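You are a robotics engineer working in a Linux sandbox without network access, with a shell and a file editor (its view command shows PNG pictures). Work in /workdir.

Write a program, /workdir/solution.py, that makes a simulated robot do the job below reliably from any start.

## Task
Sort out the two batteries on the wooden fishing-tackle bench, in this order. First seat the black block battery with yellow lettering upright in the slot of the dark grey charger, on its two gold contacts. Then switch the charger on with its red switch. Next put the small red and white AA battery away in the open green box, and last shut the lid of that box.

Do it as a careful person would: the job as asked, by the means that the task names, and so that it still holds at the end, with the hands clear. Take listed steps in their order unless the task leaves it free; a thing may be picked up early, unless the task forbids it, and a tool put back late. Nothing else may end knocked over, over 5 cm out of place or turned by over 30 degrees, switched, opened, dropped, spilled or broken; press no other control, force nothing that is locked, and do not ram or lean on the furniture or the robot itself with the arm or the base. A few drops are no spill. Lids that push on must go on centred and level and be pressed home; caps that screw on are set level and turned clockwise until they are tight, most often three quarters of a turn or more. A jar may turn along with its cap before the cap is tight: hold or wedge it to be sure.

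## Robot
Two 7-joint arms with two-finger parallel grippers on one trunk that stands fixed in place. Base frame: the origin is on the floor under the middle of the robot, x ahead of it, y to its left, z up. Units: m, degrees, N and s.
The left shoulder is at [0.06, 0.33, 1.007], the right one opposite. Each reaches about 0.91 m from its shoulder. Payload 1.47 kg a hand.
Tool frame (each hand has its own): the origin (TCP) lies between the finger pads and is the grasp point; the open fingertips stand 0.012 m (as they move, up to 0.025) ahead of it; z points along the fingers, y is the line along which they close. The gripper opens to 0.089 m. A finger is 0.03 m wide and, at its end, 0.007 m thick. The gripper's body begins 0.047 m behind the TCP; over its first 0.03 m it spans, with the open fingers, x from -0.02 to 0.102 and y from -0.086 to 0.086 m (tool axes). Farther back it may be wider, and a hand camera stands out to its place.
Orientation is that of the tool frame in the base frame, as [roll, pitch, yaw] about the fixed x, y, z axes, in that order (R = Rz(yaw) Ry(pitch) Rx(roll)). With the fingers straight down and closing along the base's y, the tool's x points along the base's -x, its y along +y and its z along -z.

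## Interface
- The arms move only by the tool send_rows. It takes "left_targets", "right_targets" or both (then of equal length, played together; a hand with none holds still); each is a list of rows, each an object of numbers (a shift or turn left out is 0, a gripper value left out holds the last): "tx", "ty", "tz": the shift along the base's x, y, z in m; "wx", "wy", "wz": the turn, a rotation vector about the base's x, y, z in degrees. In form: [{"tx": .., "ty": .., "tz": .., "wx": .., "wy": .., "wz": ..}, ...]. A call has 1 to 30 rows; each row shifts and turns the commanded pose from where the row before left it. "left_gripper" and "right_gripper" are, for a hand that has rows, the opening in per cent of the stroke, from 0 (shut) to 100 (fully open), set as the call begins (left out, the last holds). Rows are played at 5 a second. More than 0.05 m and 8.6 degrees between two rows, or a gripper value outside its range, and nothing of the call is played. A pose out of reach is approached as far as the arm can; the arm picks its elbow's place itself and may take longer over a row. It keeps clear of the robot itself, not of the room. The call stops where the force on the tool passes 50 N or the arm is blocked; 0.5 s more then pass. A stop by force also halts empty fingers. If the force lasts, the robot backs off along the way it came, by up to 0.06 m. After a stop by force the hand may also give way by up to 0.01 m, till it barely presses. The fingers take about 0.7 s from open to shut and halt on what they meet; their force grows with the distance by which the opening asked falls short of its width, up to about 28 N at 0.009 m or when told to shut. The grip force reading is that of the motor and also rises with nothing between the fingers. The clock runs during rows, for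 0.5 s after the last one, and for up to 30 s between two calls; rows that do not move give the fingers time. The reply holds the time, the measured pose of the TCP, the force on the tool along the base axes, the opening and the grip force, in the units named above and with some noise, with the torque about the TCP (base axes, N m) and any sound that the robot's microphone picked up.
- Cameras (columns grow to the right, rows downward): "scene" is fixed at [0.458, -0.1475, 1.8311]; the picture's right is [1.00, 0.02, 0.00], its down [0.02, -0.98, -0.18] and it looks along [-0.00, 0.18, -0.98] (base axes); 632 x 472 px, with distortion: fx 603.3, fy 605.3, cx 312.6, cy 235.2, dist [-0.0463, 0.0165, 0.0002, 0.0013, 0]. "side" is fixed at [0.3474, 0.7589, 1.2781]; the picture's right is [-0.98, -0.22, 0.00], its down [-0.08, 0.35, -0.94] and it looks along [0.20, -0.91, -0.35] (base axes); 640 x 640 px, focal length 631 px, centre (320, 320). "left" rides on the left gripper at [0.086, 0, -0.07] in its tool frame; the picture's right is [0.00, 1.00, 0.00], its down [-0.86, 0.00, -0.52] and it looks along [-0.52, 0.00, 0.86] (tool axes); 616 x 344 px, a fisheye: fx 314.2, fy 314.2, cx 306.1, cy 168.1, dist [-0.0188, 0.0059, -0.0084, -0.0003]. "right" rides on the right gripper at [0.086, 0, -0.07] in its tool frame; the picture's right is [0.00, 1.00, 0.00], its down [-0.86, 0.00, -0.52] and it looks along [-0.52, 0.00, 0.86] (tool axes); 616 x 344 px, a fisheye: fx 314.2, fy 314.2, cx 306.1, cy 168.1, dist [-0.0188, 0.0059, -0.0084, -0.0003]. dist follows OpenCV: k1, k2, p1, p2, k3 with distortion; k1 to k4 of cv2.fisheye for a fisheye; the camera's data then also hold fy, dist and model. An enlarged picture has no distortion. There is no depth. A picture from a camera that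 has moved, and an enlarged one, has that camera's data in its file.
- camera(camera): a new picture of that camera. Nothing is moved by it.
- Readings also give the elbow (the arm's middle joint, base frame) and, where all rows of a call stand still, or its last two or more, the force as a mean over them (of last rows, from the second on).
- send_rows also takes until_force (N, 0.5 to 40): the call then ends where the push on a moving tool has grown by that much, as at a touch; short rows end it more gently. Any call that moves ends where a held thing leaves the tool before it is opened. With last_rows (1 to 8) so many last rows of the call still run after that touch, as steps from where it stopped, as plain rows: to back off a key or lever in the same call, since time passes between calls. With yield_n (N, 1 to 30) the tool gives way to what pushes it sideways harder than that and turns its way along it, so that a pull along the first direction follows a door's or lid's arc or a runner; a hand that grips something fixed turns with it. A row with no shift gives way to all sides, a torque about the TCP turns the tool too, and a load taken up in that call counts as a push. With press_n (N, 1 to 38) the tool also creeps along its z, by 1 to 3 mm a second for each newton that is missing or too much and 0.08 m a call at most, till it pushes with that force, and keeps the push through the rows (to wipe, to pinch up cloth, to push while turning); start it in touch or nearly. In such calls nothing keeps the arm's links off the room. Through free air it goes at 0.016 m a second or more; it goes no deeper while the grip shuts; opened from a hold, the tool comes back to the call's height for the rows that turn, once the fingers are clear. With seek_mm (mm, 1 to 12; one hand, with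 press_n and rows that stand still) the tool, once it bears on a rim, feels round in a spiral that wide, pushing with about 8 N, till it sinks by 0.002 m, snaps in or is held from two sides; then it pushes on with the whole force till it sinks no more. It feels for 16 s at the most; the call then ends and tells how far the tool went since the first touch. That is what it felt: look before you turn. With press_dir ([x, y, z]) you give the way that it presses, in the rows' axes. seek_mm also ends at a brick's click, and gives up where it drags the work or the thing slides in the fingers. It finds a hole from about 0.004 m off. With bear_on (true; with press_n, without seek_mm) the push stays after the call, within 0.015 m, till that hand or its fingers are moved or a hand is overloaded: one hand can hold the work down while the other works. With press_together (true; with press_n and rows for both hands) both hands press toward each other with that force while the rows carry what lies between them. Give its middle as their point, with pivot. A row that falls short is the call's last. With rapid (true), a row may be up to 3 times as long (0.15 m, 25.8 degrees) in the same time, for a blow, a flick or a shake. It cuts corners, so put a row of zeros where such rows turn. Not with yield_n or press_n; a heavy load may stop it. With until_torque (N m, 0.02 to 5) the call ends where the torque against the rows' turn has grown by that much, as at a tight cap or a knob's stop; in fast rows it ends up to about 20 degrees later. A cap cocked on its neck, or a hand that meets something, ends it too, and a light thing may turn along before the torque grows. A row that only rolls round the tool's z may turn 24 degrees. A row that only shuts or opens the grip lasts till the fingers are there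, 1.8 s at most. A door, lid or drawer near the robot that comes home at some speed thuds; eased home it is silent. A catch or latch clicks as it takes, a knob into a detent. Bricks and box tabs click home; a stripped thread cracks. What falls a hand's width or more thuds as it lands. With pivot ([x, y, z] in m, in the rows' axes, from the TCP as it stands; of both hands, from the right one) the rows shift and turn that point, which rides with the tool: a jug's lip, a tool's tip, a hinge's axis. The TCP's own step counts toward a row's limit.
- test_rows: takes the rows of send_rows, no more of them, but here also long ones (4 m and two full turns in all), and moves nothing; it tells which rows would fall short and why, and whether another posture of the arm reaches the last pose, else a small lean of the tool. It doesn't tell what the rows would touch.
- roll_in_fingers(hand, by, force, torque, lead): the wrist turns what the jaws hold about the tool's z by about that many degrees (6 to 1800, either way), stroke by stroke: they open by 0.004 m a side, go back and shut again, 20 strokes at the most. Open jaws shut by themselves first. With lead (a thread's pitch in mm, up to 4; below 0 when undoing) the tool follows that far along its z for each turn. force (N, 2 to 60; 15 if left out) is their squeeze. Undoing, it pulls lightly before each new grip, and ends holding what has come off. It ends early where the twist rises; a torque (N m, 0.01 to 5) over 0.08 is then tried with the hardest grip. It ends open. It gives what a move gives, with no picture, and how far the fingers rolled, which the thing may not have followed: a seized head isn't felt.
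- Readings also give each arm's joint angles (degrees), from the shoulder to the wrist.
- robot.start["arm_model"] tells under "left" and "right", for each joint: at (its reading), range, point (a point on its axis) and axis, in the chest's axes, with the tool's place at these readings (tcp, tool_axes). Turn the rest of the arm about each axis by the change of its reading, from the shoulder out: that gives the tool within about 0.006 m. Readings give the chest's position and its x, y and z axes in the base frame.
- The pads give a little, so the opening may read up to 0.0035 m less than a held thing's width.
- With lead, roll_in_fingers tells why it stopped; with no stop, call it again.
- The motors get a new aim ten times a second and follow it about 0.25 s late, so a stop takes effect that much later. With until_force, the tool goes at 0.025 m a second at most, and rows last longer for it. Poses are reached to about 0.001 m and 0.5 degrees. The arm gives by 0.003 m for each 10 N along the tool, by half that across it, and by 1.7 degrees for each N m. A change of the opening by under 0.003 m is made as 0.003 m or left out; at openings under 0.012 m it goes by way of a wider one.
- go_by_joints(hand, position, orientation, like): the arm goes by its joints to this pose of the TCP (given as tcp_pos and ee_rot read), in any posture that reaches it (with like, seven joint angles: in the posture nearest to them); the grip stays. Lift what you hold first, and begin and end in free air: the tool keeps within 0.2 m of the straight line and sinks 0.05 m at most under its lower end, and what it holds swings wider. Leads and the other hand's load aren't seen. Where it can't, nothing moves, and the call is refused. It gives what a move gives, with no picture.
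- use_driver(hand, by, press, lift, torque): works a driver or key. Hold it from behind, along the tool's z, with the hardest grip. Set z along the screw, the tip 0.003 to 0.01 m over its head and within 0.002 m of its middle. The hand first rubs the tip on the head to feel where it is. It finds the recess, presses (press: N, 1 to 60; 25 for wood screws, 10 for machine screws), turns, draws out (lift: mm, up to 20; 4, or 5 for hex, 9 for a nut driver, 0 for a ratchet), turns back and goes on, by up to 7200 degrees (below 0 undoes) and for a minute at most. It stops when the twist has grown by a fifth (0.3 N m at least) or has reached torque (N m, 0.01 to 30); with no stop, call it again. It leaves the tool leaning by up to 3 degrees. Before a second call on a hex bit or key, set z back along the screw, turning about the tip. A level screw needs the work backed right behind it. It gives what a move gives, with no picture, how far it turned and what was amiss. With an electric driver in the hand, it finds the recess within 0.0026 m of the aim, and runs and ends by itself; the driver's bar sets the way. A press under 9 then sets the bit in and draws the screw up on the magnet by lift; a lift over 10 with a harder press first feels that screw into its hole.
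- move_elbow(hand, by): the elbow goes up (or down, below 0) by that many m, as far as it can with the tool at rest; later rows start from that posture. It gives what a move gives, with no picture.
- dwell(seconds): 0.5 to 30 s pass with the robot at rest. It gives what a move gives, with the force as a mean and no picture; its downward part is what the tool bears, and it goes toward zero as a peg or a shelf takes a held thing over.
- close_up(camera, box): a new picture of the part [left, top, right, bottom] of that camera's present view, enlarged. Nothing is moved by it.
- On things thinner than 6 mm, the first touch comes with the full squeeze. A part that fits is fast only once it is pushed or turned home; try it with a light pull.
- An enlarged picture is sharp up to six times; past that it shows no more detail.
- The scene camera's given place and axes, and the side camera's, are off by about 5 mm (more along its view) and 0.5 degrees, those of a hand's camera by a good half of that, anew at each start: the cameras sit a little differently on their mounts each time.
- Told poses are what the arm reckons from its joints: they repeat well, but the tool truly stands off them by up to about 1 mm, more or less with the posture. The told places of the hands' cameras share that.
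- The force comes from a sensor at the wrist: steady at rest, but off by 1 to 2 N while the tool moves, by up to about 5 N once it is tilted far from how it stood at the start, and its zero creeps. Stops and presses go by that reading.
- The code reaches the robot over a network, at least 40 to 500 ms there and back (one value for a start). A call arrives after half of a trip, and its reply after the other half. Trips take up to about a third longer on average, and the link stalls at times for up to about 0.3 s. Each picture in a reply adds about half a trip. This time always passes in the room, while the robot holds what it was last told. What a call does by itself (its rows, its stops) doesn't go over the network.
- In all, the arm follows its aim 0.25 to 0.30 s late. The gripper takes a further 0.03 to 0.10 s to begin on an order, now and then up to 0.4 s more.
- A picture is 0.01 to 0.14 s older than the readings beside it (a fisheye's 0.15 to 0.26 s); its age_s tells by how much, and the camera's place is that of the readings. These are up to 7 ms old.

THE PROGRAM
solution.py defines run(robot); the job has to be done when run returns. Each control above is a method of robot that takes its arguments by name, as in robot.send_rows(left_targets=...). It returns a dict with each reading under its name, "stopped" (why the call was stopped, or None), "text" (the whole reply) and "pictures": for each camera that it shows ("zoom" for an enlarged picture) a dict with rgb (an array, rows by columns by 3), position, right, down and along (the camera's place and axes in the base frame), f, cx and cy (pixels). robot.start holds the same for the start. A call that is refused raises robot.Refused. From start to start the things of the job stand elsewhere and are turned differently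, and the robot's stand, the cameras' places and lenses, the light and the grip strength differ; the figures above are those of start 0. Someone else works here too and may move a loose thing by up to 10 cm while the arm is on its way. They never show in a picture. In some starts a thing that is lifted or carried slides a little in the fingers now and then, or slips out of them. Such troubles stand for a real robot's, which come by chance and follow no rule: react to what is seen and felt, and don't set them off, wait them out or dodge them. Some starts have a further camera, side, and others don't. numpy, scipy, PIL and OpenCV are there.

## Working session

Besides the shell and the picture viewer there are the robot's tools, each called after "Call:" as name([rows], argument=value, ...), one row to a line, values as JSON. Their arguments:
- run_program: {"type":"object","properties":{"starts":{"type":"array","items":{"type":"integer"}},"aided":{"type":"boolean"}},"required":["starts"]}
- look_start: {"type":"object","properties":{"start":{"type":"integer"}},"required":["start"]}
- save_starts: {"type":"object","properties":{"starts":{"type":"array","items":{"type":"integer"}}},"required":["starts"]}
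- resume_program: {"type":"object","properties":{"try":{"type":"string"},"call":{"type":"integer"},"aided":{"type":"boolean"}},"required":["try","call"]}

Start 0 reads:
clock: 0.0
left_tcp_pos: [0.3551, 0.1654, 1.1884]
left_ee_rot: [180.0, 0.0, -180.0]
left_contact_force: [0.0, 0.0, 0.0]
left_wrist_torque: [0.0, 0.0, 0.0]
left_width: 0.0887
left_grip_force: 0.0
left_joint angles: [60.0, -24.4, -21.2, 101.7, -8.7, 101.1, -141.1]
left_elbow: [0.038, 0.4061, 1.294]
right_tcp_pos: [0.3502, -0.1756, 1.1055]
right_ee_rot: [-179.9, 0.1, -179.9]
right_contact_force: [0.0, 0.0, 0.0]
right_wrist_torque: [0.0, 0.0, 0.0]
right_width: 0.0887
right_grip_force: 0.1
right_joint angles: [60.1, -31.6, -22.6, 120.5, -11.8, 89.0, -139.3]
right_elbow: [0.022, -0.437, 1.282]
chest position: [-0.0001, 0.0, 1.007]
chest axes: [[1.0, 0.0, 0.0], [0.0, 1.0, 0.0], [0.0, 0.0, 1.0]]
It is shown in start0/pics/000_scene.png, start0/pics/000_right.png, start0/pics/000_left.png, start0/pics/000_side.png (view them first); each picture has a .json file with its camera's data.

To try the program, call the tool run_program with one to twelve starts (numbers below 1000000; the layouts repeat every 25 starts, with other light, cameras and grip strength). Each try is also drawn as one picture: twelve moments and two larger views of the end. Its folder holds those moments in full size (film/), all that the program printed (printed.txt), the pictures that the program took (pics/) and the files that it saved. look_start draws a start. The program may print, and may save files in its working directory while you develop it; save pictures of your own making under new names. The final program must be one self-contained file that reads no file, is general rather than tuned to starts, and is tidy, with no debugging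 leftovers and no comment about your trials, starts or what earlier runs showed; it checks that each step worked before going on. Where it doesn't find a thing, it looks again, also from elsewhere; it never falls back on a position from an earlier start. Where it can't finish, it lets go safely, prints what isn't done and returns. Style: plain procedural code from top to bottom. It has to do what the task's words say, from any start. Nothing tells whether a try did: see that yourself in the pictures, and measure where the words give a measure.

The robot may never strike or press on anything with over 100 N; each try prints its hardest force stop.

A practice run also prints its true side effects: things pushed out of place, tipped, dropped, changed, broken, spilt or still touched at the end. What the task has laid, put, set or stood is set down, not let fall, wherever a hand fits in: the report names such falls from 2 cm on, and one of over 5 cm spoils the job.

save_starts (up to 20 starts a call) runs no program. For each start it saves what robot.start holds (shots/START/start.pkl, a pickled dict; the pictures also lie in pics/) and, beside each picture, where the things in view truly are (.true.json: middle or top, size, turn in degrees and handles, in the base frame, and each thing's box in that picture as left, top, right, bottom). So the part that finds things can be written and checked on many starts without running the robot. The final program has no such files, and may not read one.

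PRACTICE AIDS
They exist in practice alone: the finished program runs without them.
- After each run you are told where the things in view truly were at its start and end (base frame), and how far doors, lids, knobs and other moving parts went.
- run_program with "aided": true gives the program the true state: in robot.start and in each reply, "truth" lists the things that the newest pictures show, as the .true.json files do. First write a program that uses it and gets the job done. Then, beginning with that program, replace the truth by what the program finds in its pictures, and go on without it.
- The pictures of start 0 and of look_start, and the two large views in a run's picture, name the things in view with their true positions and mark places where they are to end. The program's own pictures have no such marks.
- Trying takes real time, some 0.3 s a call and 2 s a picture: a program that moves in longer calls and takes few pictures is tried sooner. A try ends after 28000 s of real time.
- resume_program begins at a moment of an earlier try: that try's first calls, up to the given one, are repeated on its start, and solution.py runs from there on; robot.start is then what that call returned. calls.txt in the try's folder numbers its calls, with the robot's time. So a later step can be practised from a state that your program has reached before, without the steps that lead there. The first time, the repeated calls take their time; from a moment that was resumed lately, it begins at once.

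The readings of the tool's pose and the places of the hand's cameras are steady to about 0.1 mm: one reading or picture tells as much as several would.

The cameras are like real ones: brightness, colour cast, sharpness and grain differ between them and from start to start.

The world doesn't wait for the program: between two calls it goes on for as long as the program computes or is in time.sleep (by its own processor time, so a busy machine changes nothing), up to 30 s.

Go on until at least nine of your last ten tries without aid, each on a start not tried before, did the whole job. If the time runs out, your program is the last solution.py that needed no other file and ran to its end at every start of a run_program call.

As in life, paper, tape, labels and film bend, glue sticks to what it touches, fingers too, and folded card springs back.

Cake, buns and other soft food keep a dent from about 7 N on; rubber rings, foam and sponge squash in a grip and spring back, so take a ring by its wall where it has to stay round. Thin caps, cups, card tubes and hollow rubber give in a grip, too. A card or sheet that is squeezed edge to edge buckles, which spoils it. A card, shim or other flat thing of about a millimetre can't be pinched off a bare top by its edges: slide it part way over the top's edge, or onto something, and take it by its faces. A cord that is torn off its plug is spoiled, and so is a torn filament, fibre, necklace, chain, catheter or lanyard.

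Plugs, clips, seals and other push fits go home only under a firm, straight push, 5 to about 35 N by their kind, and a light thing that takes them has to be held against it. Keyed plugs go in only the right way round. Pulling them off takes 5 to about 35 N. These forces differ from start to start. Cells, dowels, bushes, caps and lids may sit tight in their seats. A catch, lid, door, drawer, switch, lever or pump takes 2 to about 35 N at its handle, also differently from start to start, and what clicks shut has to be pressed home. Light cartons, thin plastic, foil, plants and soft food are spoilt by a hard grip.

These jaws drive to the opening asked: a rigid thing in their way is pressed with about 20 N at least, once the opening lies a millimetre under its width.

```bash
cd /workdir; ls -laR . | head -50; cat start0/pics/*.json; nproc; python -c "import cv2,scipy,numpy;print(cv2.__version__,scipy.__version__,numpy.__version__)"; pip list 2>/dev/null
```

```text
.:
total 16
drwxr-xr-x  4 agent agent 4096 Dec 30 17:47 .
drwxr-xr-x 22 root  root  4096 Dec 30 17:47 ..
drwxr-xr-x  2 agent agent 4096 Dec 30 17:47 pics
drwxr-xr-x  3 agent agent 4096 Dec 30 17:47 start0

./pics:
total 8
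drwxr-xr-x 2 agent agent 4096 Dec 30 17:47 .
drwxr-xr-x 4 agent agent 4096 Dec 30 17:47 ..

./start0:
total 12
drwxr-xr-x 3 agent agent 4096 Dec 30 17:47 .
drwxr-xr-x 4 agent agent 4096 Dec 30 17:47 ..
drwxr-xr-x 2 agent agent 4096 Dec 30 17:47 pics

./start0/pics:
total 1556
drwxr-xr-x 2 agent agent   4096 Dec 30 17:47 .
drwxr-xr-x 3 agent agent   4096 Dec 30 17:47 ..
-rw-r--r-- 1 agent agent    271 Jan  1  1970 000_left.json
-rw-r--r-- 1 agent agent 297802 Jan  1  1970 000_left.png
-rw-r--r-- 1 agent agent    276 Jan  1  1970 000_right.json
-rw-r--r-- 1 agent agent 341688 Jan  1  1970 000_right.png
-rw-r--r-- 1 agent agent    274 Jan  1  1970 000_scene.json
-rw-r--r-- 1 agent agent 371448 Jan  1  1970 000_scene.png
-rw-r--r-- 1 agent agent    199 Jan  1  1970 000_side.json
-rw-r--r-- 1 agent agent 551215 Jan  1  1970 000_side.png
{"position": [0.2683, 0.166, 1.2576], "right": [0.0008, 1.0, -0.0006], "down": [0.8561, -0.0003, 0.517], "along": [0.517, -0.001, -0.8561], "f": 314.2, "cx": 306.1, "cy": 168.1, "fy": 314.2, "dist": [-0.0188, 0.0059, -0.0084, -0.0003], "model": "fisheye", "age_s": 0.176}{"position": [0.2646, -0.1758, 1.1754], "right": [-0.0003, 1.0, -0.0023], "down": [0.8549, 0.0015, 0.5189], "along": [0.5189, -0.0018, -0.8549], "f": 314.2, "cx": 306.1, "cy": 168.1, "fy": 314.2, "dist": [-0.0188, 0.0059, -0.0084, -0.0003], "model": "fisheye", "age_s": 0.199}{"position": [0.458, -0.1475, 1.8311], "right": [0.9998, 0.0191, 0.0], "down": [0.0188, -0.983, -0.1826], "along": [-0.0035, 0.1826, -0.9832], "f": 603.3, "cx": 312.6, "cy": 235.2, "fy": 605.3, "dist": [-0.0463, 0.0165, 0.0002, 0.0013, 0], "model": "radial", "age_s": 0.026}{"position": [0.3474, 0.7589, 1.2781], "right": [-0.9759, -0.2184, 0.0], "down": [-0.0774, 0.3458, -0.9351], "along": [0.2042, -0.9126,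 -0.3543], "f": 630.7, "cx": 320.0, "cy": 320.0, "age_s": 0.018}2
4.12.0 1.16.1 2.3.5
```

View /workdir/start0/pics/000_scene.png

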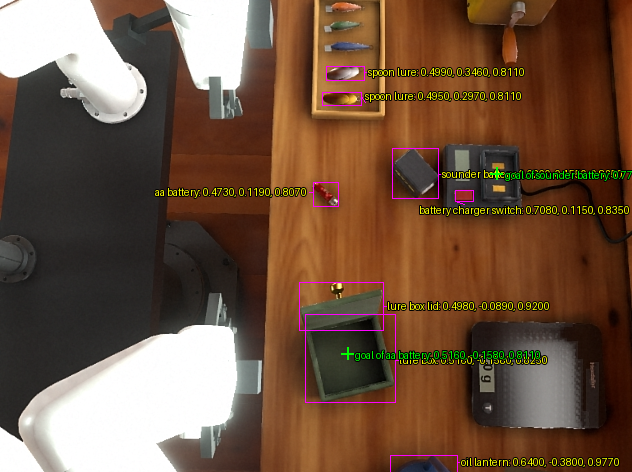

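View /workdir/start0/pics/000_right.png

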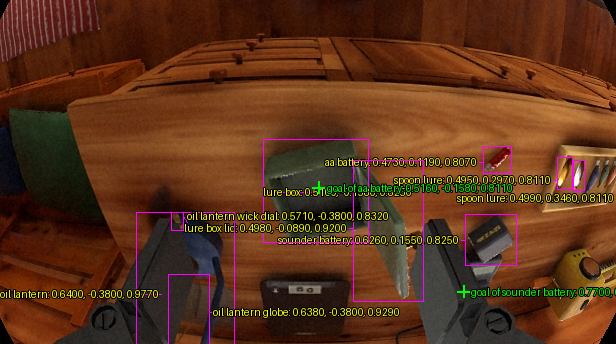

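View /workdir/start0/pics/000_left.png

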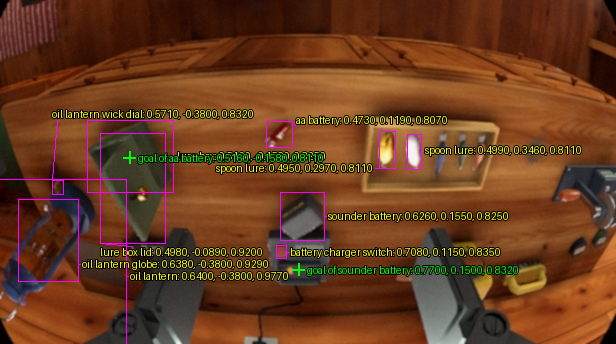

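View /workdir/start0/pics/000_side.png

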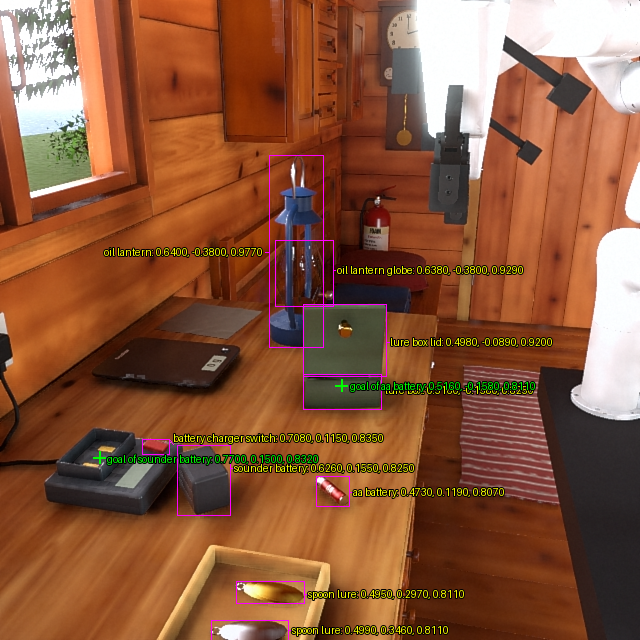

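Call:
save_starts(starts=[0,1,2,3,4,5,6,7,8,9,10,11,12,13,14])

```text
shots/0: start.pkl, pics/000_scene.true.json, pics/000_right.true.json, pics/000_left.true.json, pics/000_side.true.json
shots/1: start.pkl, pics/000_scene.true.json, pics/000_right.true.json, pics/000_left.true.json, pics/000_side.true.json
shots/2: start.pkl, pics/000_scene.true.json, pics/000_right.true.json, pics/000_left.true.json, pics/000_side.true.json
shots/3: start.pkl, pics/000_scene.true.json, pics/000_right.true.json, pics/000_left.true.json, pics/000_side.true.json
shots/4: start.pkl, pics/000_scene.true.json, pics/000_right.true.json, pics/000_left.true.json, pics/000_side.true.json
shots/5: start.pkl, pics/000_scene.true.json, pics/000_right.true.json, pics/000_left.true.json, pics/000_side.true.json
shots/6: start.pkl, pics/000_scene.true.json, pics/000_right.true.json, pics/000_left.true.json, pics/000_side.true.json
shots/7: start.pkl, pics/000_scene.true.json, pics/000_right.true.json, pics/000_left.true.json, pics/000_side.true.json
shots/8: start.pkl, pics/000_scene.true.json, pics/000_right.true.json, pics/000_left.true.json, pics/000_side.true.json
shots/9: start.pkl, pics/000_scene.true.json, pics/000_right.true.json, pics/000_left.true.json, pics/000_side.true.json
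shots/10: start.pkl, pics/000_scene.true.json, pics/000_right.true.json, pics/000_left.true.json, pics/000_side.true.json
shots/11: start.pkl, pics/000_scene.true.json, pics/000_right.true.json, pics/000_left.true.json, pics/000_side.true.json
shots/12: start.pkl, pics/000_scene.true.json, pics/000_right.true.json, pics/000_left.true.json, pics/000_side.true.json
shots/13: start.pkl, pics/000_scene.true.json, pics/000_right.true.json, pics/000_left.true.json, pics/000_side.true.json
shots/14: start.pkl, pics/000_scene.true.json, pics/000_right.true.json, pics/000_left.true.json, pics/000_side.true.json
```

```bash
cd /workdir; ls -R shots | head -40; cat shots/0/pics/*scene*.true.json
```

```text
shots:
0
1
10
11
12
13
14
2
3
4
5
6
7
8
9

shots/0:
pics
start.pkl

shots/0/pics:
000_left.json
000_left.png
000_left.true.json
000_right.json
000_right.png
000_right.true.json
000_scene.json
000_scene.png
000_scene.true.json
000_side.json
000_side.png
000_side.true.json

shots/1:
pics
start.pkl

shots/1/pics:
{"time_s": 0.0, "things": [{"name": "sounder battery", "centre": [0.626, 0.155, 0.825], "size": [0.07, 0.045, 0.05], "yaw": -50.0, "tilt": 0, "foot_top_z": [0.8, 0.85], "box": [392, 148, 438, 198]}, {"name": "battery charger bay", "top": [0.77, 0.15, 0.832], "size": [0.078, 0.053], "yaw": -90.0}, {"name": "battery charger switch", "centre": [0.708, 0.115, 0.835], "handles": [[0.716, 0.115, 0.84]], "moves": "turns", "axis": [0.0, 1.0, 0.0], "pivot": [0.708, 0.115, 0.835], "now": -10.0, "shut_open": [-10.0, 10.0], "box": [455, 190, 473, 201]}, {"name": "aa battery", "centre": [0.473, 0.119, 0.807], "size": [0.05, 0.014, 0.015], "yaw": 138.0, "tilt": 0, "foot_top_z": [0.8, 0.814], "box": [313, 182, 338, 206]}, {"name": "lure box", "centre": [0.516, -0.158, 0.825], "size": [0.12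, 0.12, 0.05], "yaw": 14.0, "tilt": 0, "foot_top_z": [0.8, 0.85], "box": [305, 314, 395, 402]}, {"name": "lure box lid", "centre": [0.498, -0.089, 0.92], "handles": [[0.49, -0.057, 0.949]], "moves": "turns", "axis": [-0.97, -0.25, 0.0], "pivot": [0.501, -0.098, 0.858], "now": 100.0, "shut_open": [0.0, 100.0], "box": [299, 282, 383, 330]}, {"name": "oil lantern", "centre": [0.64, -0.38, 0.977], "size": [0.165, 0.121, 0.353], "yaw": -90.0, "tilt": 0, "foot_top_z": [0.8, 1.153], "handles": [[0.64, -0.38, 1.15]], "box": [390, 455, 457, 478]}, {"name": "oil lantern globe", "centre": [0.638, -0.38, 0.929], "handles": [[0.579, -0.38, 0.89]], "moves": "slides", "axis": [0.0, 0.0, 1.0], "now": -0.0, "shut_open": [0.0, 0.04]}, {"name": "oil lantern wick dial", "centre": [0.571, -0.38, 0.832], "handles": [[0.566, -0.38, 0.832]], "moves": "turns", "axis": [1.0, 0.0, 0.0], "pivot": [0.582, -0.38, 0.832], "now": 0.0, "shut_open": [0.0, 90.0]}, {"name": "spoon lure", "centre": [0.495, 0.297, 0.811], "size": [0.026, 0.062, 0.006], "yaw": -90.0, "tilt": 0, "foot_top_z": [0.808, 0.814], "box": [322, 92, 361, 105]}, {"name": "spoon lure", "centre": [0.499, 0.346, 0.811], "size": [0.026, 0.062, 0.006], "yaw": -77.0, "tilt": 0, "foot_top_z": [0.808, 0.814], "box": [326, 66, 364, 80]}]}
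```

Call:
save_starts(starts=[15,16,17,18,19,20,21,22,23,24,25,26,27,28,29,30,31,32,33,34])

```text
shots/15: start.pkl, pics/000_scene.true.json, pics/000_right.true.json, pics/000_left.true.json, pics/000_side.true.json
shots/16: start.pkl, pics/000_scene.true.json, pics/000_right.true.json, pics/000_left.true.json, pics/000_side.true.json
shots/17: start.pkl, pics/000_scene.true.json, pics/000_right.true.json, pics/000_left.true.json, pics/000_side.true.json
shots/18: start.pkl, pics/000_scene.true.json, pics/000_right.true.json, pics/000_left.true.json, pics/000_side.true.json
shots/19: start.pkl, pics/000_scene.true.json, pics/000_right.true.json, pics/000_left.true.json, pics/000_side.true.json
shots/20: start.pkl, pics/000_scene.true.json, pics/000_right.true.json, pics/000_left.true.json, pics/000_side.true.json
shots/21: start.pkl, pics/000_scene.true.json, pics/000_right.true.json, pics/000_left.true.json, pics/000_side.true.json
shots/22: start.pkl, pics/000_scene.true.json, pics/000_right.true.json, pics/000_left.true.json, pics/000_side.true.json
shots/23: start.pkl, pics/000_scene.true.json, pics/000_right.true.json, pics/000_left.true.json, pics/000_side.true.json
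shots/24: start.pkl, pics/000_scene.true.json, pics/000_right.true.json, pics/000_left.true.json, pics/000_side.true.json
shots/25: start.pkl, pics/000_scene.true.json, pics/000_right.true.json, pics/000_left.true.json, pics/000_side.true.json
shots/26: start.pkl, pics/000_scene.true.json, pics/000_right.true.json, pics/000_left.true.json, pics/000_side.true.json
shots/27: start.pkl, pics/000_scene.true.json, pics/000_right.true.json, pics/000_left.true.json, pics/000_side.true.json
shots/28: start.pkl, pics/000_scene.true.json, pics/000_right.true.json, pics/000_left.true.json, pics/000_side.true.json
shots/29: start.pkl, pics/000_scene.true.json, pics/000_right.true.json, pics/000_left.true.json, pics/000_side.true.json
shots/30: start.pkl, pics/000_scene.true.json, pics/000_right.true.json, pics/000_left.true.json, pics/000_side.true.json
shots/31: start.pkl, pics/000_scene.true.json, pics/000_right.true.json, pics/000_left.true.json, pics/000_side.true.json
shots/32: start.pkl, pics/000_scene.true.json, pics/000_right.true.json, pics/000_left.true.json, pics/000_side.true.json
shots/33: start.pkl, pics/000_scene.true.json, pics/000_right.true.json, pics/000_left.true.json, pics/000_side.true.json
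shots/34: start.pkl, pics/000_scene.true.json, pics/000_right.true.json, pics/000_left.true.json, pics/000_side.true.json
```

```bash
cd /workdir; cat > summ.py <<'E'
import json,glob,pickle,numpy as np
for s in range(35):
    T={}
    for f in glob.glob(f'shots/{s}/pics/*.true.json'):
        for t in json.load(open(f))['things']: T.setdefault(t['name'],t)
    st=pickle.load(open(f'shots/{s}/start.pkl','rb'))
    print('==',s,list(st['pictures']),'L',st['left_tcp_pos'],'R',st['right_tcp_pos'],'chest',st['chest position'],'cam',st['pictures']['scene']['position'])
    for n,t in T.items():
        if 'lure' in n and 'box' not in n or 'lantern ' in n: continue
        print('   ',n,{k:v for k,v in t.items() if k not in('name','box','moves','tilt')})
E
python summ.py | head -150; python -c "
import pickle
st=pickle.load(open('shots/0/start.pkl','rb'))
for k,v in st.items():
    if k!='pictures': print(k,v)
print({k:v for k,v in st['pictures']['left'].items() if k!='rgb'})"
```

```text
== 0 ['scene', 'right', 'left', 'side'] L [0.3551, 0.1654, 1.1884] R [0.3502, -0.1756, 1.1055] chest [-0.0001, 0.0, 1.007] cam [ 0.458  -0.1475  1.8311]
    sounder battery {'centre': [0.626, 0.155, 0.825], 'size': [0.07, 0.045, 0.05], 'yaw': -50.0, 'foot_top_z': [0.8, 0.85]}
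    battery charger bay {'top': [0.77, 0.15, 0.832], 'size': [0.078, 0.053], 'yaw': -90.0}
    battery charger switch {'centre': [0.708, 0.115, 0.835], 'handles': [[0.716, 0.115, 0.84]], 'axis': [0.0, 1.0, 0.0], 'pivot': [0.708, 0.115, 0.835], 'now': -10.0, 'shut_open': [-10.0, 10.0]}
    aa battery {'centre': [0.473, 0.119, 0.807], 'size': [0.05, 0.014, 0.015], 'yaw': 138.0, 'foot_top_z': [0.8, 0.814]}
    lure box {'centre': [0.516, -0.158, 0.825], 'size': [0.12, 0.12, 0.05], 'yaw': 14.0, 'foot_top_z': [0.8, 0.85]}
    lure box lid {'centre': [0.498, -0.089, 0.92], 'handles': [[0.49, -0.057, 0.949]], 'axis': [-0.97, -0.25, 0.0], 'pivot': [0.501, -0.098, 0.858], 'now': 100.0, 'shut_open': [0.0, 100.0]}
    oil lantern {'centre': [0.64, -0.38, 0.977], 'size': [0.165, 0.121, 0.353], 'yaw': -90.0, 'foot_top_z': [0.8, 1.153], 'handles': [[0.64, -0.38, 1.15]]}
== 1 ['scene', 'right', 'left', 'side'] L [0.3697, 0.1293, 1.1675] R [0.353, -0.1701, 1.1655] chest [-0.0, 0.0001, 1.007] cam [ 0.3982 -0.3292  1.7954]
    sounder battery {'centre': [0.714, 0.026, 0.825], 'size': [0.07, 0.045, 0.05], 'yaw': -87.0, 'foot_top_z': [0.8, 0.85]}
    battery charger bay {'top': [0.77, 0.15, 0.832], 'size': [0.078, 0.053], 'yaw': -90.0}
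    battery charger switch {'centre': [0.708, 0.115, 0.835], 'handles': [[0.716, 0.115, 0.84]], 'axis': [0.0, 1.0, 0.0], 'pivot': [0.708, 0.115, 0.835], 'now': -10.0, 'shut_open': [-10.0, 10.0]}
    aa battery {'centre': [0.47, 0.061, 0.807], 'size': [0.05, 0.014, 0.015], 'yaw': -31.0, 'foot_top_z': [0.8, 0.814]}
    lure box {'centre': [0.492, -0.133, 0.825], 'size': [0.12, 0.12, 0.05], 'yaw': 42.0, 'foot_top_z': [0.8, 0.85]}
    lure box lid {'centre': [0.444, -0.08, 0.92], 'handles': [[0.423, -0.056, 0.949]], 'axis': [-0.75, -0.67, 0.0], 'pivot': [0.451, -0.087, 0.858], 'now': 100.0, 'shut_open': [0.0, 100.0]}
    oil lantern {'centre': [0.64, -0.38, 0.977], 'size': [0.165, 0.121, 0.353], 'yaw': -90.0, 'foot_top_z': [0.8, 1.153], 'handles': [[0.64, -0.38, 1.15]]}
== 2 ['scene', 'right', 'left', 'side'] L [0.3484, 0.1801, 1.172] R [0.3714, -0.1242, 1.0968] chest [-0.0002, -0.0001, 1.0069] cam [ 0.5377 -0.1576  2.1874]
    sounder battery {'centre': [0.682, -0.027, 0.825], 'size': [0.07, 0.045, 0.05], 'yaw': 24.0, 'foot_top_z': [0.8, 0.85]}
    battery charger bay {'top': [0.77, 0.15, 0.832], 'size': [0.078, 0.053], 'yaw': -90.0}
    battery charger switch {'centre': [0.708, 0.115, 0.835], 'handles': [[0.716, 0.115, 0.84]], 'axis': [0.0, 1.0, 0.0], 'pivot': [0.708, 0.115, 0.835], 'now': -10.0, 'shut_open': [-10.0, 10.0]}
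    aa battery {'centre': [0.419, 0.105, 0.807], 'size': [0.05, 0.014, 0.015], 'yaw': -90.0, 'foot_top_z': [0.8, 0.814]}
    lure box {'centre': [0.542, -0.105, 0.825], 'size': [0.12, 0.12, 0.05], 'yaw': -6.0, 'foot_top_z': [0.8, 0.85]}
    lure box lid {'centre': [0.549, -0.034, 0.92], 'handles': [[0.553, -0.002, 0.949]], 'axis': [-0.99, 0.1, 0.0], 'pivot': [0.548, -0.043, 0.858], 'now': 100.0, 'shut_open': [0.0, 100.0]}
    oil lantern {'centre': [0.64, -0.38, 0.977], 'size': [0.165, 0.121, 0.353], 'yaw': -90.0, 'foot_top_z': [0.8, 1.153], 'handles': [[0.64, -0.38, 1.15]]}
== 3 ['scene', 'right', 'left', 'side'] L [0.375, 0.1147, 1.1218] R [0.3685, -0.1337, 1.1299] chest [0.0001, 0.0002, 1.0071] cam [ 0.6709 -0.1699  1.8254]
    sounder battery {'centre': [0.568, 0.013, 0.825], 'size': [0.07, 0.045, 0.05], 'yaw': -83.0, 'foot_top_z': [0.8, 0.85]}
    battery charger bay {'top': [0.77, 0.15, 0.832], 'size': [0.078, 0.053], 'yaw': -90.0}
    battery charger switch {'centre': [0.708, 0.115, 0.835], 'handles': [[0.716, 0.115, 0.84]], 'axis': [0.0, 1.0, 0.0], 'pivot': [0.708, 0.115, 0.835], 'now': -10.0, 'shut_open': [-10.0, 10.0]}
    aa battery {'centre': [0.403, 0.245, 0.807], 'size': [0.05, 0.014, 0.015], 'yaw': -177.0, 'foot_top_z': [0.8, 0.814]}
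    lure box {'centre': [0.504, -0.196, 0.825], 'size': [0.12, 0.12, 0.05], 'yaw': 11.0, 'foot_top_z': [0.8, 0.85]}
    lure box lid {'centre': [0.49, -0.126, 0.92], 'handles': [[0.484, -0.094, 0.949]], 'axis': [-0.98, -0.2, 0.0], 'pivot': [0.492, -0.135, 0.858], 'now': 100.0, 'shut_open': [0.0, 100.0]}
    oil lantern {'centre': [0.64, -0.38, 0.977], 'size': [0.165, 0.121, 0.353], 'yaw': -90.0, 'foot_top_z': [0.8, 1.153], 'handles': [[0.64, -0.38, 1.15]]}
== 4 ['scene', 'right', 'left', 'side'] L [0.3626, 0.1472, 1.1515] R [0.3456, -0.1831, 1.1852] chest [-0.0001, -0.0, 1.007] cam [ 0.6349 -0.0585  1.8513]
    sounder battery {'centre': [0.692, 0.021, 0.825], 'size': [0.07, 0.045, 0.05], 'yaw': -19.0, 'foot_top_z': [0.8, 0.85]}
    battery charger bay {'top': [0.77, 0.15, 0.832], 'size': [0.078, 0.053], 'yaw': -90.0}
    battery charger switch {'centre': [0.708, 0.115, 0.835], 'handles': [[0.716, 0.115, 0.84]], 'axis': [0.0, 1.0, 0.0], 'pivot': [0.708, 0.115, 0.835], 'now': -10.0, 'shut_open': [-10.0, 10.0]}
    aa battery {'centre': [0.402, 0.106, 0.807], 'size': [0.05, 0.014, 0.015], 'yaw': -105.0, 'foot_top_z': [0.8, 0.814]}
    lure box {'centre': [0.542, -0.139, 0.825], 'size': [0.12, 0.12, 0.05], 'yaw': 20.0, 'foot_top_z': [0.8, 0.85]}
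    lure box lid {'centre': [0.517, -0.072, 0.92], 'handles': [[0.506, -0.041, 0.949]], 'axis': [-0.94, -0.34, 0.0], 'pivot': [0.521, -0.081, 0.858], 'now': 100.0, 'shut_open': [0.0, 100.0]}
    oil lantern {'centre': [0.64, -0.38, 0.977], 'size': [0.165, 0.121, 0.353], 'yaw': -90.0, 'foot_top_z': [0.8, 1.153], 'handles': [[0.64, -0.38, 1.15]]}
== 5 ['scene', 'right', 'left', 'side'] L [0.3491, 0.1779, 1.1133] R [0.3744, -0.1147, 1.0917] chest [0.0, 0.0002, 1.007] cam [ 0.6805 -0.062   1.8119]
    sounder battery {'centre': [0.674, 0.053, 0.825], 'size': [0.07, 0.045, 0.05], 'yaw': 7.0, 'foot_top_z': [0.8, 0.85]}
    battery charger bay {'top': [0.82, 0.2, 0.832], 'size': [0.078, 0.053], 'yaw': -90.0}
    battery charger switch {'centre': [0.758, 0.165, 0.835], 'handles': [[0.766, 0.165, 0.84]], 'axis': [0.0, 1.0, 0.0], 'pivot': [0.758, 0.165, 0.835], 'now': -10.0, 'shut_open': [-10.0, 10.0]}
    aa battery {'centre': [0.55, 0.262, 0.807], 'size': [0.05, 0.014, 0.015], 'yaw': 144.0, 'foot_top_z': [0.8, 0.814]}
    lure box {'centre': [0.558, -0.118, 0.825], 'size': [0.12, 0.12, 0.05], 'yaw': 8.0, 'foot_top_z': [0.8, 0.85]}
    lure box lid {'centre': [0.548, -0.047, 0.92], 'handles': [[0.544, -0.015, 0.949]], 'axis': [-0.99, -0.14, 0.0], 'pivot': [0.549, -0.057, 0.858], 'now': 100.0, 'shut_open': [0.0, 100.0]}
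    oil lantern {'centre': [0.69, -0.33, 0.977], 'size': [0.165, 0.121, 0.353], 'yaw': -90.0, 'foot_top_z': [0.8, 1.153], 'handles': [[0.69, -0.33, 1.15]]}
== 6 ['scene', 'right', 'left', 'side'] L [0.4097, 0.2165, 1.0893] R [0.3691, -0.1292, 1.1903] chest [-0.0, -0.0001, 1.0069] cam [ 0.6226 -0.0235  1.8287]
    sounder battery {'centre': [0.617, 0.166, 0.825], 'size': [0.07, 0.045, 0.05], 'yaw': -176.0, 'foot_top_z': [0.8, 0.85]}
    battery charger bay {'top': [0.77, 0.15, 0.832], 'size': [0.078, 0.053], 'yaw': -90.0}
    battery charger switch {'centre': [0.708, 0.115, 0.835], 'handles': [[0.716, 0.115, 0.84]], 'axis': [0.0, 1.0, 0.0], 'pivot': [0.708, 0.115, 0.835], 'now': -10.0, 'shut_open': [-10.0, 10.0]}
    aa battery {'centre': [0.487, 0.125, 0.807], 'size': [0.05, 0.014, 0.015], 'yaw': 121.0, 'foot_top_z': [0.8, 0.814]}
    lure box {'centre': [0.445, -0.066, 0.825], 'size': [0.12, 0.12, 0.05], 'yaw': -173.0, 'foot_top_z': [0.8, 0.85]}
    lure box lid {'centre': [0.454, -0.137, 0.92], 'handles': [[0.458, -0.169, 0.949]], 'axis': [0.99, 0.13, 0.0], 'pivot': [0.453, -0.127, 0.858], 'now': 100.0, 'shut_open': [0.0, 100.0]}
    oil lantern {'centre': [0.64, -0.38, 0.977], 'size': [0.165, 0.121, 0.353], 'yaw': -90.0, 'foot_top_z': [0.8, 1.153], 'handles': [[0.64, -0.38, 1.15]]}
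    battery charger {'centre': [0.745, 0.15, 0.824], 'size': [0.12, 0.13, 0.048], 'yaw': -90.0, 'foot_top_z': [0.8, 0.848]}
== 7 ['scene', 'right', 'left', 'side'] L [0.362, 0.1491, 1.1651] R [0.3586, -0.1578, 1.1401] chest [-0.0001, 0.0002, 1.0069] cam [0.6751 0.1265 1.796 ]
    sounder battery {'centre': [0.566, 0.071, 0.825], 'size': [0.07, 0.045, 0.05], 'yaw': 57.0, 'foot_top_z': [0.8, 0.85]}
    battery charger bay {'top': [0.77, 0.15, 0.832], 'size': [0.078, 0.053], 'yaw': -90.0}
    battery charger switch {'centre': [0.708, 0.115, 0.835], 'handles': [[0.716, 0.115, 0.84]], 'axis': [0.0, 1.0, 0.0], 'pivot': [0.708, 0.115, 0.835], 'now': -10.0, 'shut_open': [-10.0, 10.0]}
    aa battery {'centre': [0.646, 0.297, 0.807], 'size': [0.05, 0.014, 0.015], 'yaw': 64.0, 'foot_top_z': [0.8, 0.814]}
    lure box {'centre': [0.488, -0.137, 0.825], 'size': [0.12, 0.12, 0.05], 'yaw': -134.0, 'foot_top_z': [0.8, 0.85]}
    lure box lid {'centre': [0.54, -0.187, 0.92], 'handles': [[0.563, -0.209, 0.949]], 'axis': [0.69, 0.72, 0.0], 'pivot': [0.533, -0.18, 0.858], 'now': 100.0, 'shut_open': [0.0, 100.0]}
    oil lantern {'centre': [0.64, -0.38, 0.977], 'size': [0.165, 0.121, 0.353], 'yaw': -90.0, 'foot_top_z': [0.8, 1.153], 'handles': [[0.64, -0.38, 1.15]]}
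== 8 ['scene', 'right', 'left', 'side'] L [0.3544, 0.167, 1.1022] R [0.3595, -0.1555, 1.1114] chest [0.0001, 0.0, 1.007] cam [ 0.5505 -0.0337  1.8431]
    sounder battery {'centre': [0.514, -0.109, 0.825], 'size': [0.07, 0.045, 0.05], 'yaw': -141.0, 'foot_top_z': [0.8, 0.85]}
    battery charger bay {'top': [0.77, 0.15, 0.832], 'size': [0.078, 0.053], 'yaw': -90.0}
    battery charger switch {'centre': [0.708, 0.115, 0.835], 'handles': [[0.716, 0.115, 0.84]], 'axis': [0.0, 1.0, 0.0], 'pivot': [0.708, 0.115, 0.835], 'now': -10.0, 'shut_open': [-10.0, 10.0]}
    aa battery {'centre': [0.405, 0.182, 0.807], 'size': [0.05, 0.014, 0.015], 'yaw': 57.0, 'foot_top_z': [0.8, 0.814]}
    lure box {'centre': [0.639, -0.046, 0.825], 'size': [0.12, 0.12, 0.05], 'yaw': -3.0, 'foot_top_z': [0.8, 0.85]}
    lure box lid {'centre': [0.642, 0.026, 0.92], 'handles': [[0.644, 0.058, 0.949]], 'axis': [-1.0, 0.05, 0.0], 'pivot': [0.642, 0.016, 0.858], 'now': 100.0, 'shut_open': [0.0, 100.0]}
    oil lantern {'centre': [0.64, -0.38, 0.977], 'size': [0.165, 0.121, 0.353], 'yaw': -90.0, 'foot_top_z': [0.8, 1.153], 'handles': [[0.64, -0.38, 1.15]]}
== 9 ['scene', 'right', 'left', 'side'] L [0.3579, 0.16, 1.1367] R [0.3804, -0.0918, 1.1574] chest [0.0, -0.0001, 1.0071] cam [ 0.5486 -0.1216  1.8146]
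    sounder battery {'centre': [0.606, 0.148, 0.825], 'size': [0.07, 0.045, 0.05], 'yaw': 23.0, 'foot_top_z': [0.8, 0.85]}
    battery charger bay {'top': [0.77, 0.15, 0.832], 'size': [0.078, 0.053], 'yaw': -90.0}
    battery charger switch {'centre': [0.708, 0.115, 0.835], 'handles': [[0.716, 0.115, 0.84]], 'axis': [0.0, 1.0, 0.0], 'pivot': [0.708, 0.115, 0.835], 'now': -10.0, 'shut_open': [-10.0, 10.0]}
    aa battery {'centre': [0.461, 0.19, 0.807], 'size': [0.05, 0.014, 0.015], 'yaw': -165.0, 'foot_top_z': [0.8, 0.814]}
    lure box {'centre': [0.487, -0.094, 0.825], 'size': [0.12, 0.12, 0.05], 'yaw': 7.0, 'foot_top_z': [0.8, 0.85]}
    lure box lid {'centre': [0.478, -0.023, 0.92], 'handles': [[0.474, 0.009, 0.949]], 'axis': [-0.99, -0.12, 0.0], 'pivot': [0.479, -0.032, 0.858], 'now': 100.0, 'shut_open': [0.0, 100.0]}
    oil lantern {'centre': [0.64, -0.38, 0.977], 'size': [0.165, 0.121, 0.353], 'yaw': -90.0, 'foot_top_z': [0.8, 1.153], 'handles': [[0.64, -0.38, 1.15]]}
== 10 ['scene', 'right', 'left', 'side'] L [0.3659, 0.1396, 1.184] R [0.337, -0.2006, 1.1354] chest [-0.0001, -0.0, 1.0071] cam [ 0.516  -0.2156  1.8049]
    sounder battery {'centre': [0.592, 0.002, 0.825], 'size': [0.07, 0.045, 0.05], 'yaw': -119.0, 'foot_top_z': [0.8, 0.85]}
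    battery charger bay {'top': [0.77, 0.15, 0.832], 'size': [0.078, 0.053], 'yaw': -90.0}
    battery charger switch {'centre': [0.708, 0.115, 0.835], 'handles': [[0.716, 0.115, 0.84]], 'axis': [0.0, 1.0, 0.0], 'pivot': [0.708, 0.115, 0.835], 'now': -10.0, 'shut_open': [-10.0, 10.0]}
    aa battery {'centre': [0.58, 0.181, 0.807], 'size': [0.05, 0.014, 0.015], 'yaw': -152.0, 'foot_top_z': [0.8, 0.814]}
    lure box {'centre': [0.572, -0.216, 0.825], 'size': [0.12, 0.12, 0.05], 'yaw': -7.0, 'foot_top_z': [0.8, 0.85]}
    lure box lid {'centre': [0.581, -0.145, 0.92], 'handles': [[0.585, -0.113, 0.949]], 'axis': [-0.99, 0.12, 0.0], 'pivot': [0.58, -0.154, 0.858], 'now': 100.0, 'shut_open': [0.0, 100.0]}
    oil lantern {'centre': [0.64, -0.38, 0.977], 'size': [0.165, 0.121, 0.353], 'yaw': -90.0, 'foot_top_z': [0.8, 1.153], 'handles': [[0.64, -0.38, 1.15]]}
== 11 ['scene', 'right', 'left', 'side'] L [0.3438, 0.187, 1.1533] R [0.4104, -0.2145, 1.0932] chest [0.0001, 0.0, 1.0069] cam [ 0.3898 -0.063   1.8252]
    sounder battery {'centre': [0.484, -0.142, 0.825], 'size': [0.07, 0.045, 0.05], 'yaw': 168.0, 'foot_top_z': [0.8, 0.85]}
    battery charger bay {'top': [0.77, 0.15, 0.832], 'size': [0.078, 0.053], 'yaw': -90.0}
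    battery charger switch {'centre': [0.708, 0.115, 0.835], 'handles': [[0.716, 0.115, 0.84]], 'axis': [0.0, 1.0, 0.0], 'pivot': [0.708, 0.115, 0.835], 'now': -10.0, 'shut_open': [-10.0, 10.0]}
    aa battery {'centre': [0.544, 0.108, 0.807], 'size': [0.05, 0.014, 0.015], 'yaw': 161.0, 'foot_top_z': [0.8, 0.814]}
    lure box {'centre': [0.603, -0.046, 0.825], 'size': [0.12, 0.12, 0.05], 'yaw': 175.0, 'foot_top_z': [0.8, 0.85]}
    lure box lid {'centre': [0.597, -0.117, 0.92], 'handles': [[0.595, -0.15, 0.949]], 'axis': [1.0, -0.08, 0.0], 'pivot': [0.598, -0.108, 0.858], 'now': 100.0, 'shut_open': [0.0, 100.0]}
    oil lantern {'centre': [0.64, -0.38, 0.977], 'size': [0.165, 0.121, 0.353], 'yaw': -90.0, 'foot_top_z': [0.8, 1.153], 'handles': [[0.64, -0.38, 1.15]]}
    kitchen scale tare button {'centre': [0.744, -0.235, 0.819], 'handles': [[0.744, -0.235, 0.821]], 'axis': [0.0, 0.0, -1.0], 'now': -0.0, 'shut_open': [0.0, 0.002]}
== 12 ['scene', 'right', 'left', 'side'] L [0.3668, 0.1381, 1.1867] R [0.3476, -0.1804, 1.1452] chest [-0.0001, 0.0, 1.0069] cam [0.6503 0.031  1.8224]
    sounder battery {'centre': [0.738, -0.04, 0.825], 'size': [0.07, 0.045, 0.05], 'yaw': -145.0, 'foot_top_z': [0.8, 0.85]}
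    battery charger bay {'top': [0.77, 0.1, 0.832], 'size': [0.078, 0.053], 'yaw': -90.0}
    battery charger switch {'centre': [0.708, 0.065, 0.835], 'handles': [[0.716, 0.065, 0.84]], 'axis': [0.0, 1.0, 0.0], 'pivot': [0.708, 0.065, 0.835], 'now': -10.0, 'shut_open': [-10.0, 10.0]}
    aa battery {'centre': [0.668, 0.252, 0.807], 'size': [0.05, 0.014, 0.015], 'yaw': 166.0, 'foot_top_z': [0.8, 0.814]}
    lure box {'centre': [0.552, -0.17, 0.825], 'size': [0.12, 0.12, 0.05], 'yaw': 102.0, 'foot_top_z': [0.8, 0.85]}
    lure box lid {'centre': [0.482, -0.185, 0.92], 'handles': [[0.451, -0.192, 0.949]], 'axis': [0.21, -0.98, 0.0], 'pivot': [0.491, -0.183, 0.858], 'now': 100.0, 'shut_open': [0.0, 100.0]}
    oil lantern {'centre': [0.64, -0.43, 0.977], 'size': [0.165, 0.121, 0.353], 'yaw': -90.0, 'foot_top_z': [0.8, 1.153], 'handles': [[0.64, -0.43, 1.15]]}
== 13 ['scene', 'right', 'left', 'side'] L [0.3538, 0.1673, 1.1736] R [0.366, -0.1393, 1.0944] chest [-0.0, -0.0, 1.007] cam [0.7885 0.1987 1.7994]
    sounder battery {'centre': [0.532, 0.058, 0.825], 'size': [0.07, 0.045, 0.05], 'yaw': -85.0, 'foot_top_z': [0.8, 0.85]}
    battery charger bay {'top': [0.77, 0.15, 0.832], 'size': [0.078, 0.053], 'yaw': -90.0}
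    battery charger switch {'centre': [0.708, 0.115, 0.835], 'handles': [[0.716, 0.115, 0.84]], 'axis': [0.0, 1.0, 0.0], 'pivot': [0.708, 0.115, 0.835], 'now': -10.0, 'shut_open': [-10.0, 10.0]}
    aa battery {'centre': [0.647, 0.334, 0.807], 'size': [0.05, 0.014, 0.015], 'yaw': 16.0, 'foot_top_z': [0.8, 0.814]}
    lure box {'centre': [0.454, -0.187, 0.825], 'size': [0.12, 0.12, 0.05], 'yaw': -20.0, 'foot_top_z': [0.8, 0.85]}
    lure box lid {'centre': [0.478, -0.119, 0.92], 'handles': [[0.489, -0.089, 0.949]], 'axis': [-0.94, 0.34, 0.0], 'pivot': [0.475, -0.129, 0.858], 'now': 100.0, 'shut_open': [0.0, 100.0]}
    oil lantern {'centre': [0.64, -0.38, 0.977], 'size': [0.165, 0.121, 0.353], 'yaw': -90.0, 'foot_top_z': [0.8, 1.153], 'handles': [[0.64, -0.38, 1.15]]}
== 14 ['scene', 'right', 'left', 'side'] L [0.36, 0.1524, 1.0965] R [0.3761, -0.1084, 1.1427] chest [0.0, 0.0001, 1.0069] cam [ 0.4606 -0.3687  2.1732]
    sounder battery {'centre': [0.507, 0.128, 0.825], 'size': [0.07, 0.045, 0.05], 'yaw': -143.0, 'foot_top_z': [0.8, 0.85]}
    battery charger bay {'top': [0.77, 0.2, 0.832], 'size': [0.078, 0.053], 'yaw': -90.0}
    battery charger switch {'centre': [0.708, 0.165, 0.835], 'handles': [[0.716, 0.165, 0.84]], 'axis': [0.0, 1.0, 0.0], 'pivot': [0.708, 0.165, 0.835], 'now': -10.0, 'shut_open': [-10.0, 10.0]}
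    aa battery {'centre': [0.414, 0.196, 0.807], 'size': [0.05, 0.014, 0.015], 'yaw': -72.0, 'foot_top_z': [0.8, 0.814]}
    lure box {'centre': [0.476, -0.163, 0.825], 'size': [0.12, 0.12, 0.05], 'yaw': -17.0, 'foot_top_z': [0.8, 0.85]}
    lure box lid {'centre': [0.497, -0.095, 0.92], 'handles': [[0.507, -0.064, 0.949]], 'axis': [-0.96, 0.3, 0.0], 'pivot': [0.494, -0.104, 0.858], 'now': 100.0, 'shut_open': [0.0, 100.0]}
    oil lantern {'centre': [0.64, -0.33, 0.977], 'size': [0.165, 0.121, 0.353], 'yaw': -90.0, 'foot_top_z': [0.8, 1.153], 'handles': [[0.64, -0.33, 1.15]]}
== 15 ['scene', 'right', 'left', 'side'] L [0.3562, 0.1639, 1.169] R [0.3751, -0.1111, 1.1433] chest [-0.0001, 0.0001, 1.007] cam [ 0.5948 -0.1174  1.8131]
    sounder battery {'centre': [0.483, 0.046, 0.825], 'size': [0.07, 0.045, 0.05], 'yaw': -149.0, 'foot_top_z': [0.8, 0.85]}
    battery charger bay {'top': [0.77, 0.2, 0.832], 'size': [0.078, 0.053], 'yaw': -90.0}
    battery charger switch {'centre': [0.708, 0.165, 0.835], 'handles': [[0.716, 0.165, 0.84]], 'axis': [0.0, 1.0, 0.0], 'pivot': [0.708, 0.165, 0.835], 'now': -10.0, 'shut_open': [-10.0, 10.0]}
    aa battery {'centre': [0.435, 0.278, 0.807], 'size': [0.05, 0.014, 0.015], 'yaw': -22.0, 'foot_top_z': [0.8, 0.814]}
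    lure box {'centre': [0.561, -0.092, 0.825], 'size': [0.12, 0.12, 0.05], 'yaw': 81.0, 'foot_top_z': [0.8, 0.85]}
    lure box lid {'centre': [0.49, -0.081, 0.92], 'handles': [[0.458, -0.076, 0.949]], 'axis': [-0.15, -0.99, 0.0], 'pivot': [0.5, -0.082, 0.858], 'now': 100.0, 'shut_open': [0.0, 100.0]}
    oil lantern {'centre': [0.64, -0.33, 0.977], 'size': [0.165, 0.121, 0.353], 'yaw': -90.0, 'foot_top_z': [0.8, 1.153], 'handles': [[0.64, -0.33, 1.15]]}
== 16 ['scene', 'right', 'left', 'side'] L [0.3617, 0.1502, 1.1466] R [0.3438, -0.1856, 1.172] chest [0.0, 0.0, 1.007] cam [0.6378 0.2095 1.7918]
    sounder battery {'centre': [0.584, -0.185, 0.825], 'size': [0.07, 0.045, 0.05], 'yaw': -102.0, 'foot_top_z': [0.8, 0.85]}
    battery charger bay {'top': [0.77, 0.1, 0.832], 'size': [0.078, 0.053], 'yaw': -90.0}
    battery charger switch {'centre': [0.708, 0.065, 0.835], 'handles': [[0.716, 0.065, 0.84]], 'axis': [0.0, 1.0, 0.0], 'pivot': [0.708, 0.065, 0.835], 'now': -10.0, 'shut_open': [-10.0, 10.0]}
    aa battery {'centre': [0.639, 0.183, 0.807], 'size': [0.05, 0.014, 0.015], 'yaw': -155.0, 'foot_top_z': [0.8, 0.814]}
    lure box {'centre': [0.459, -0.165, 0.825], 'size': [0.12, 0.12, 0.05], 'yaw': -113.0, 'foot_top_z': [0.8, 0.85]}
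    lure box lid {'centre': [0.525, -0.193, 0.92], 'handles': [[0.555, -0.205, 0.949]], 'axis': [0.39, 0.92, 0.0], 'pivot': [0.516, -0.189, 0.858], 'now': 100.0, 'shut_open': [0.0, 100.0]}
    oil lantern {'centre': [0.64, -0.43, 0.977], 'size': [0.165, 0.121, 0.353], 'yaw': -90.0, 'foot_top_z': [0.8, 1.153], 'handles': [[0.64, -0.43, 1.15]]}
== 17 ['scene', 'right', 'left', 'side'] L [0.3509, 0.1736, 1.1791] R [0.3616, -0.1509, 1.1651] chest [-0.0, 0.0, 1.007] cam [0.57   0.1308 1.8877]
    sounder battery {'centre': [0.564, 0.158, 0.825], 'size': [0.07, 0.045, 0.05], 'yaw': 151.0, 'foot_top_z': [0.8, 0.85]}
    battery charger bay {'top': [0.77, 0.2, 0.832], 'size': [0.078, 0.053], 'yaw': -90.0}
    battery charger switch {'centre': [0.708, 0.165, 0.835], 'handles': [[0.716, 0.165, 0.84]], 'axis': [0.0, 1.0, 0.0], 'pivot': [0.708, 0.165, 0.835], 'now': -10.0, 'shut_open': [-10.0, 10.0]}
    aa battery {'centre': [0.537, 0.26, 0.807], 'size': [0.05, 0.014, 0.015], 'yaw': -168.0, 'foot_top_z': [0.8, 0.814]}
    lure box {'centre': [0.461, -0.196, 0.825], 'size': [0.12, 0.12, 0.05], 'yaw': 131.0, 'foot_top_z': [0.8, 0.85]}
    lure box lid {'centre': [0.407, -0.243, 0.92], 'handles': [[0.383, -0.264, 0.949]], 'axis': [0.66, -0.75, 0.0], 'pivot': [0.414, -0.237, 0.858], 'now': 100.0, 'shut_open': [0.0, 100.0]}
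    oil lantern {'centre': [0.64, -0.33, 0.977], 'size': [0.165, 0.121, 0.353], 'yaw': -90.0, 'foot_top_z': [0.8, 1.153], 'handles': [[0.64, -0.33, 1.15]]}
== 18 ['scene', 'right', 'left', 'side'] L [0.3669, 0.1368, 1.112] R [0.3534, -0.1683, 1.1512] chest [0.0001, -0.0001, 1.0071] cam [ 0.3913 -0.2922  2.2076]
    sounder battery {'centre': [0.509, 0.156, 0.825], 'size': [0.07, 0.045, 0.05], 'yaw': 130.0, 'foot_top_z': [0.8, 0.85]}
    battery charger bay {'top': [0.77, 0.15, 0.832], 'size': [0.078, 0.053], 'yaw': -90.0}
    battery charger switch {'centre': [0.708, 0.115, 0.835], 'handles': [[0.716, 0.115, 0.84]], 'axis': [0.0, 1.0, 0.0], 'pivot': [0.708, 0.115, 0.835], 'now': -10.0, 'shut_open': [-10.0, 10.0]}
stopped None
text clock: 0.0
left_tcp_pos: [0.3551, 0.1654, 1.1884]
left_ee_rot: [180.0, 0.0, -180.0]
left_contact_force: [0.0, 0.0, 0.0]
left_wrist_torque: [0.0, 0.0, 0.0]
left_width: 0.0887
left_grip_force: 0.0
left_joint angles: [60.0, -24.4, -21.2, 101.7, -8.7, 101.1, -141.1]
left_elbow: [0.038, 0.4061, 1.294]
right_tcp_pos: [0.3502, -0.1756, 1.1055]
right_ee_rot: [-179.9, 0.1, -179.9]
right_contact_force: [0.0, 0.0, 0.0]
right_wrist_torque: [0.0, 0.0, 0.0]
right_width: 0.0887
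right_grip_force: 0.1
right_joint angles: [60.1, -31.6, -22.6, 120.5, -11.8, 89.0, -139.3]
right_elbow: [0.022, -0.437, 1.282]
chest position: [-0.0001, 0.0, 1.007]
chest axes: [[1.0, 0.0, 0.0], [0.0, 1.0, 0.0], [0.0, 0.0, 1.0]]
clock 0.0
left_tcp_pos [0.3551, 0.1654, 1.1884]
left_ee_rot [180.0, 0.0, -180.0]
left_contact_force [0.0, 0.0, 0.0]
left_wrist_torque [0.0, 0.0, 0.0]
left_width 0.0887
left_grip_force 0.0
left_joint angles [60.0, -24.4, -21.2, 101.7, -8.7, 101.1, -141.1]
left_elbow [0.038, 0.4061, 1.294]
right_tcp_pos [0.3502, -0.1756, 1.1055]
right_ee_rot [-179.9, 0.1, -179.9]
right_contact_force [0.0, 0.0, 0.0]
right_wrist_torque [0.0, 0.0, 0.0]
right_width 0.0887
right_grip_force 0.1
right_joint angles [60.1, -31.6, -22.6, 120.5, -11.8, 89.0, -139.3]
right_elbow [0.022, -0.437, 1.282]
chest position [-0.0001, 0.0, 1.007]
chest axes [[1.0, 0.0, 0.0], [0.0, 1.0, 0.0], [0.0, 0.0, 1.0]]
arm_model {'left': {'at': [59.99, -24.37, -21.2, 101.69, -8.73, 101.08, -141.14], 'range': [[-175.0, 175.0], [-116.0, 118.0], [-175.0, 175.0], [-3.0, 181.0], [-175.0, 175.0], [-95.0, 178.0], [-175.0, 175.0]], 'point': [[0.06, 0.33, 0.0], [0.06, 0.33, 0.0], [-0.0005, 0.4347, 0.2669], [0.0383, 0.4056, 0.2871], [0.296, 0.2132, 0.4281], [0.296, 0.2132, 0.4281], [0.3552, 0.1655, 0.3311]], 'axis': [[0.0, 0.0, -1.0], [0.866, 0.5001, 0.0], [0.2064, -0.3574, -0.9109], [0.6426, 0.7515, -0.1493], [-0.7644, 0.6154, -0.1921], [0.6272, 0.7789, -0.0003], [0.0003, 0.0002, 1.0]], 'slides': [False, False, False, False, False, False, False], 'tcp': [0.3551, 0.1655, 0.1813], 'tool_axes': [[-1.0, -0.0004, 0.0003], [-0.0004, 1.0, -0.0002], [-0.0003, -0.0002, -1.0]]}, 'right': {'at': [60.07, -31.56, -22.57, 120.53, -11.75, 89.05, -139.33], 'range': [[-175.0, 175.0], [-116.0, 118.0], [-175.0, 175.0], [-3.0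, 181.0], [-175.0, 175.0], [-95.0, 178.0], [-175.0, 175.0]], 'point': [[0.06, -0.33, 0.0], [0.06, -0.33, 0.0], [-0.0165, -0.4629, 0.2497], [0.0215, -0.4372, 0.275], [0.2921, -0.2246, 0.3453], [0.2921, -0.2246, 0.3453], [0.3498, -0.1752, 0.2483]], 'axis': [[0.0, 0.0, 1.0], [-0.8666, 0.499, 0.0], [-0.2612, -0.4536, 0.8521], [-0.637, 0.7442, 0.2009], [0.7574, 0.6527, -0.0164], [-0.6529, 0.7575, -0.0028], [0.0019, -0.002, -1.0]], 'slides': [False, False, False, False, False, False, False], 'tcp': [0.3501, -0.1755, 0.0985], 'tool_axes': [[-1.0, -0.0016, -0.0019], [-0.0016, 1.0, -0.002], [0.0019, -0.002, -1.0]]}}
{'position': array([0.2683, 0.166 , 1.2576]), 'right': array([ 8.e-04,  1.e+00, -6.e-04]), 'down': array([ 8.561e-01, -3.000e-04,  5.170e-01]), 'along': array([ 0.517 , -0.001 , -0.8561]), 'f': 314.2, 'cx': 306.1, 'cy': 168.1, 'fy': 314.2, 'dist': array([-0.0188,  0.0059, -0.0084, -0.0003]), 'model': 'fisheye', 'age_s': 0.176}Traceback (most recent call last):
  File "/workdir/summ.py", line 10, in <module>
    print('   ',n,{k:v for k,v in t.items() if k not in('name','box','moves','tilt')})
    ~~~~~^^^^^^^^^^^^^^^^^^^^^^^^^^^^^^^^^^^^^^^^^^^^^^^^^^^^^^^^^^^^^^^^^^^^^^^^^^^^^
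BrokenPipeError: [Errno 32] Broken pipe
```

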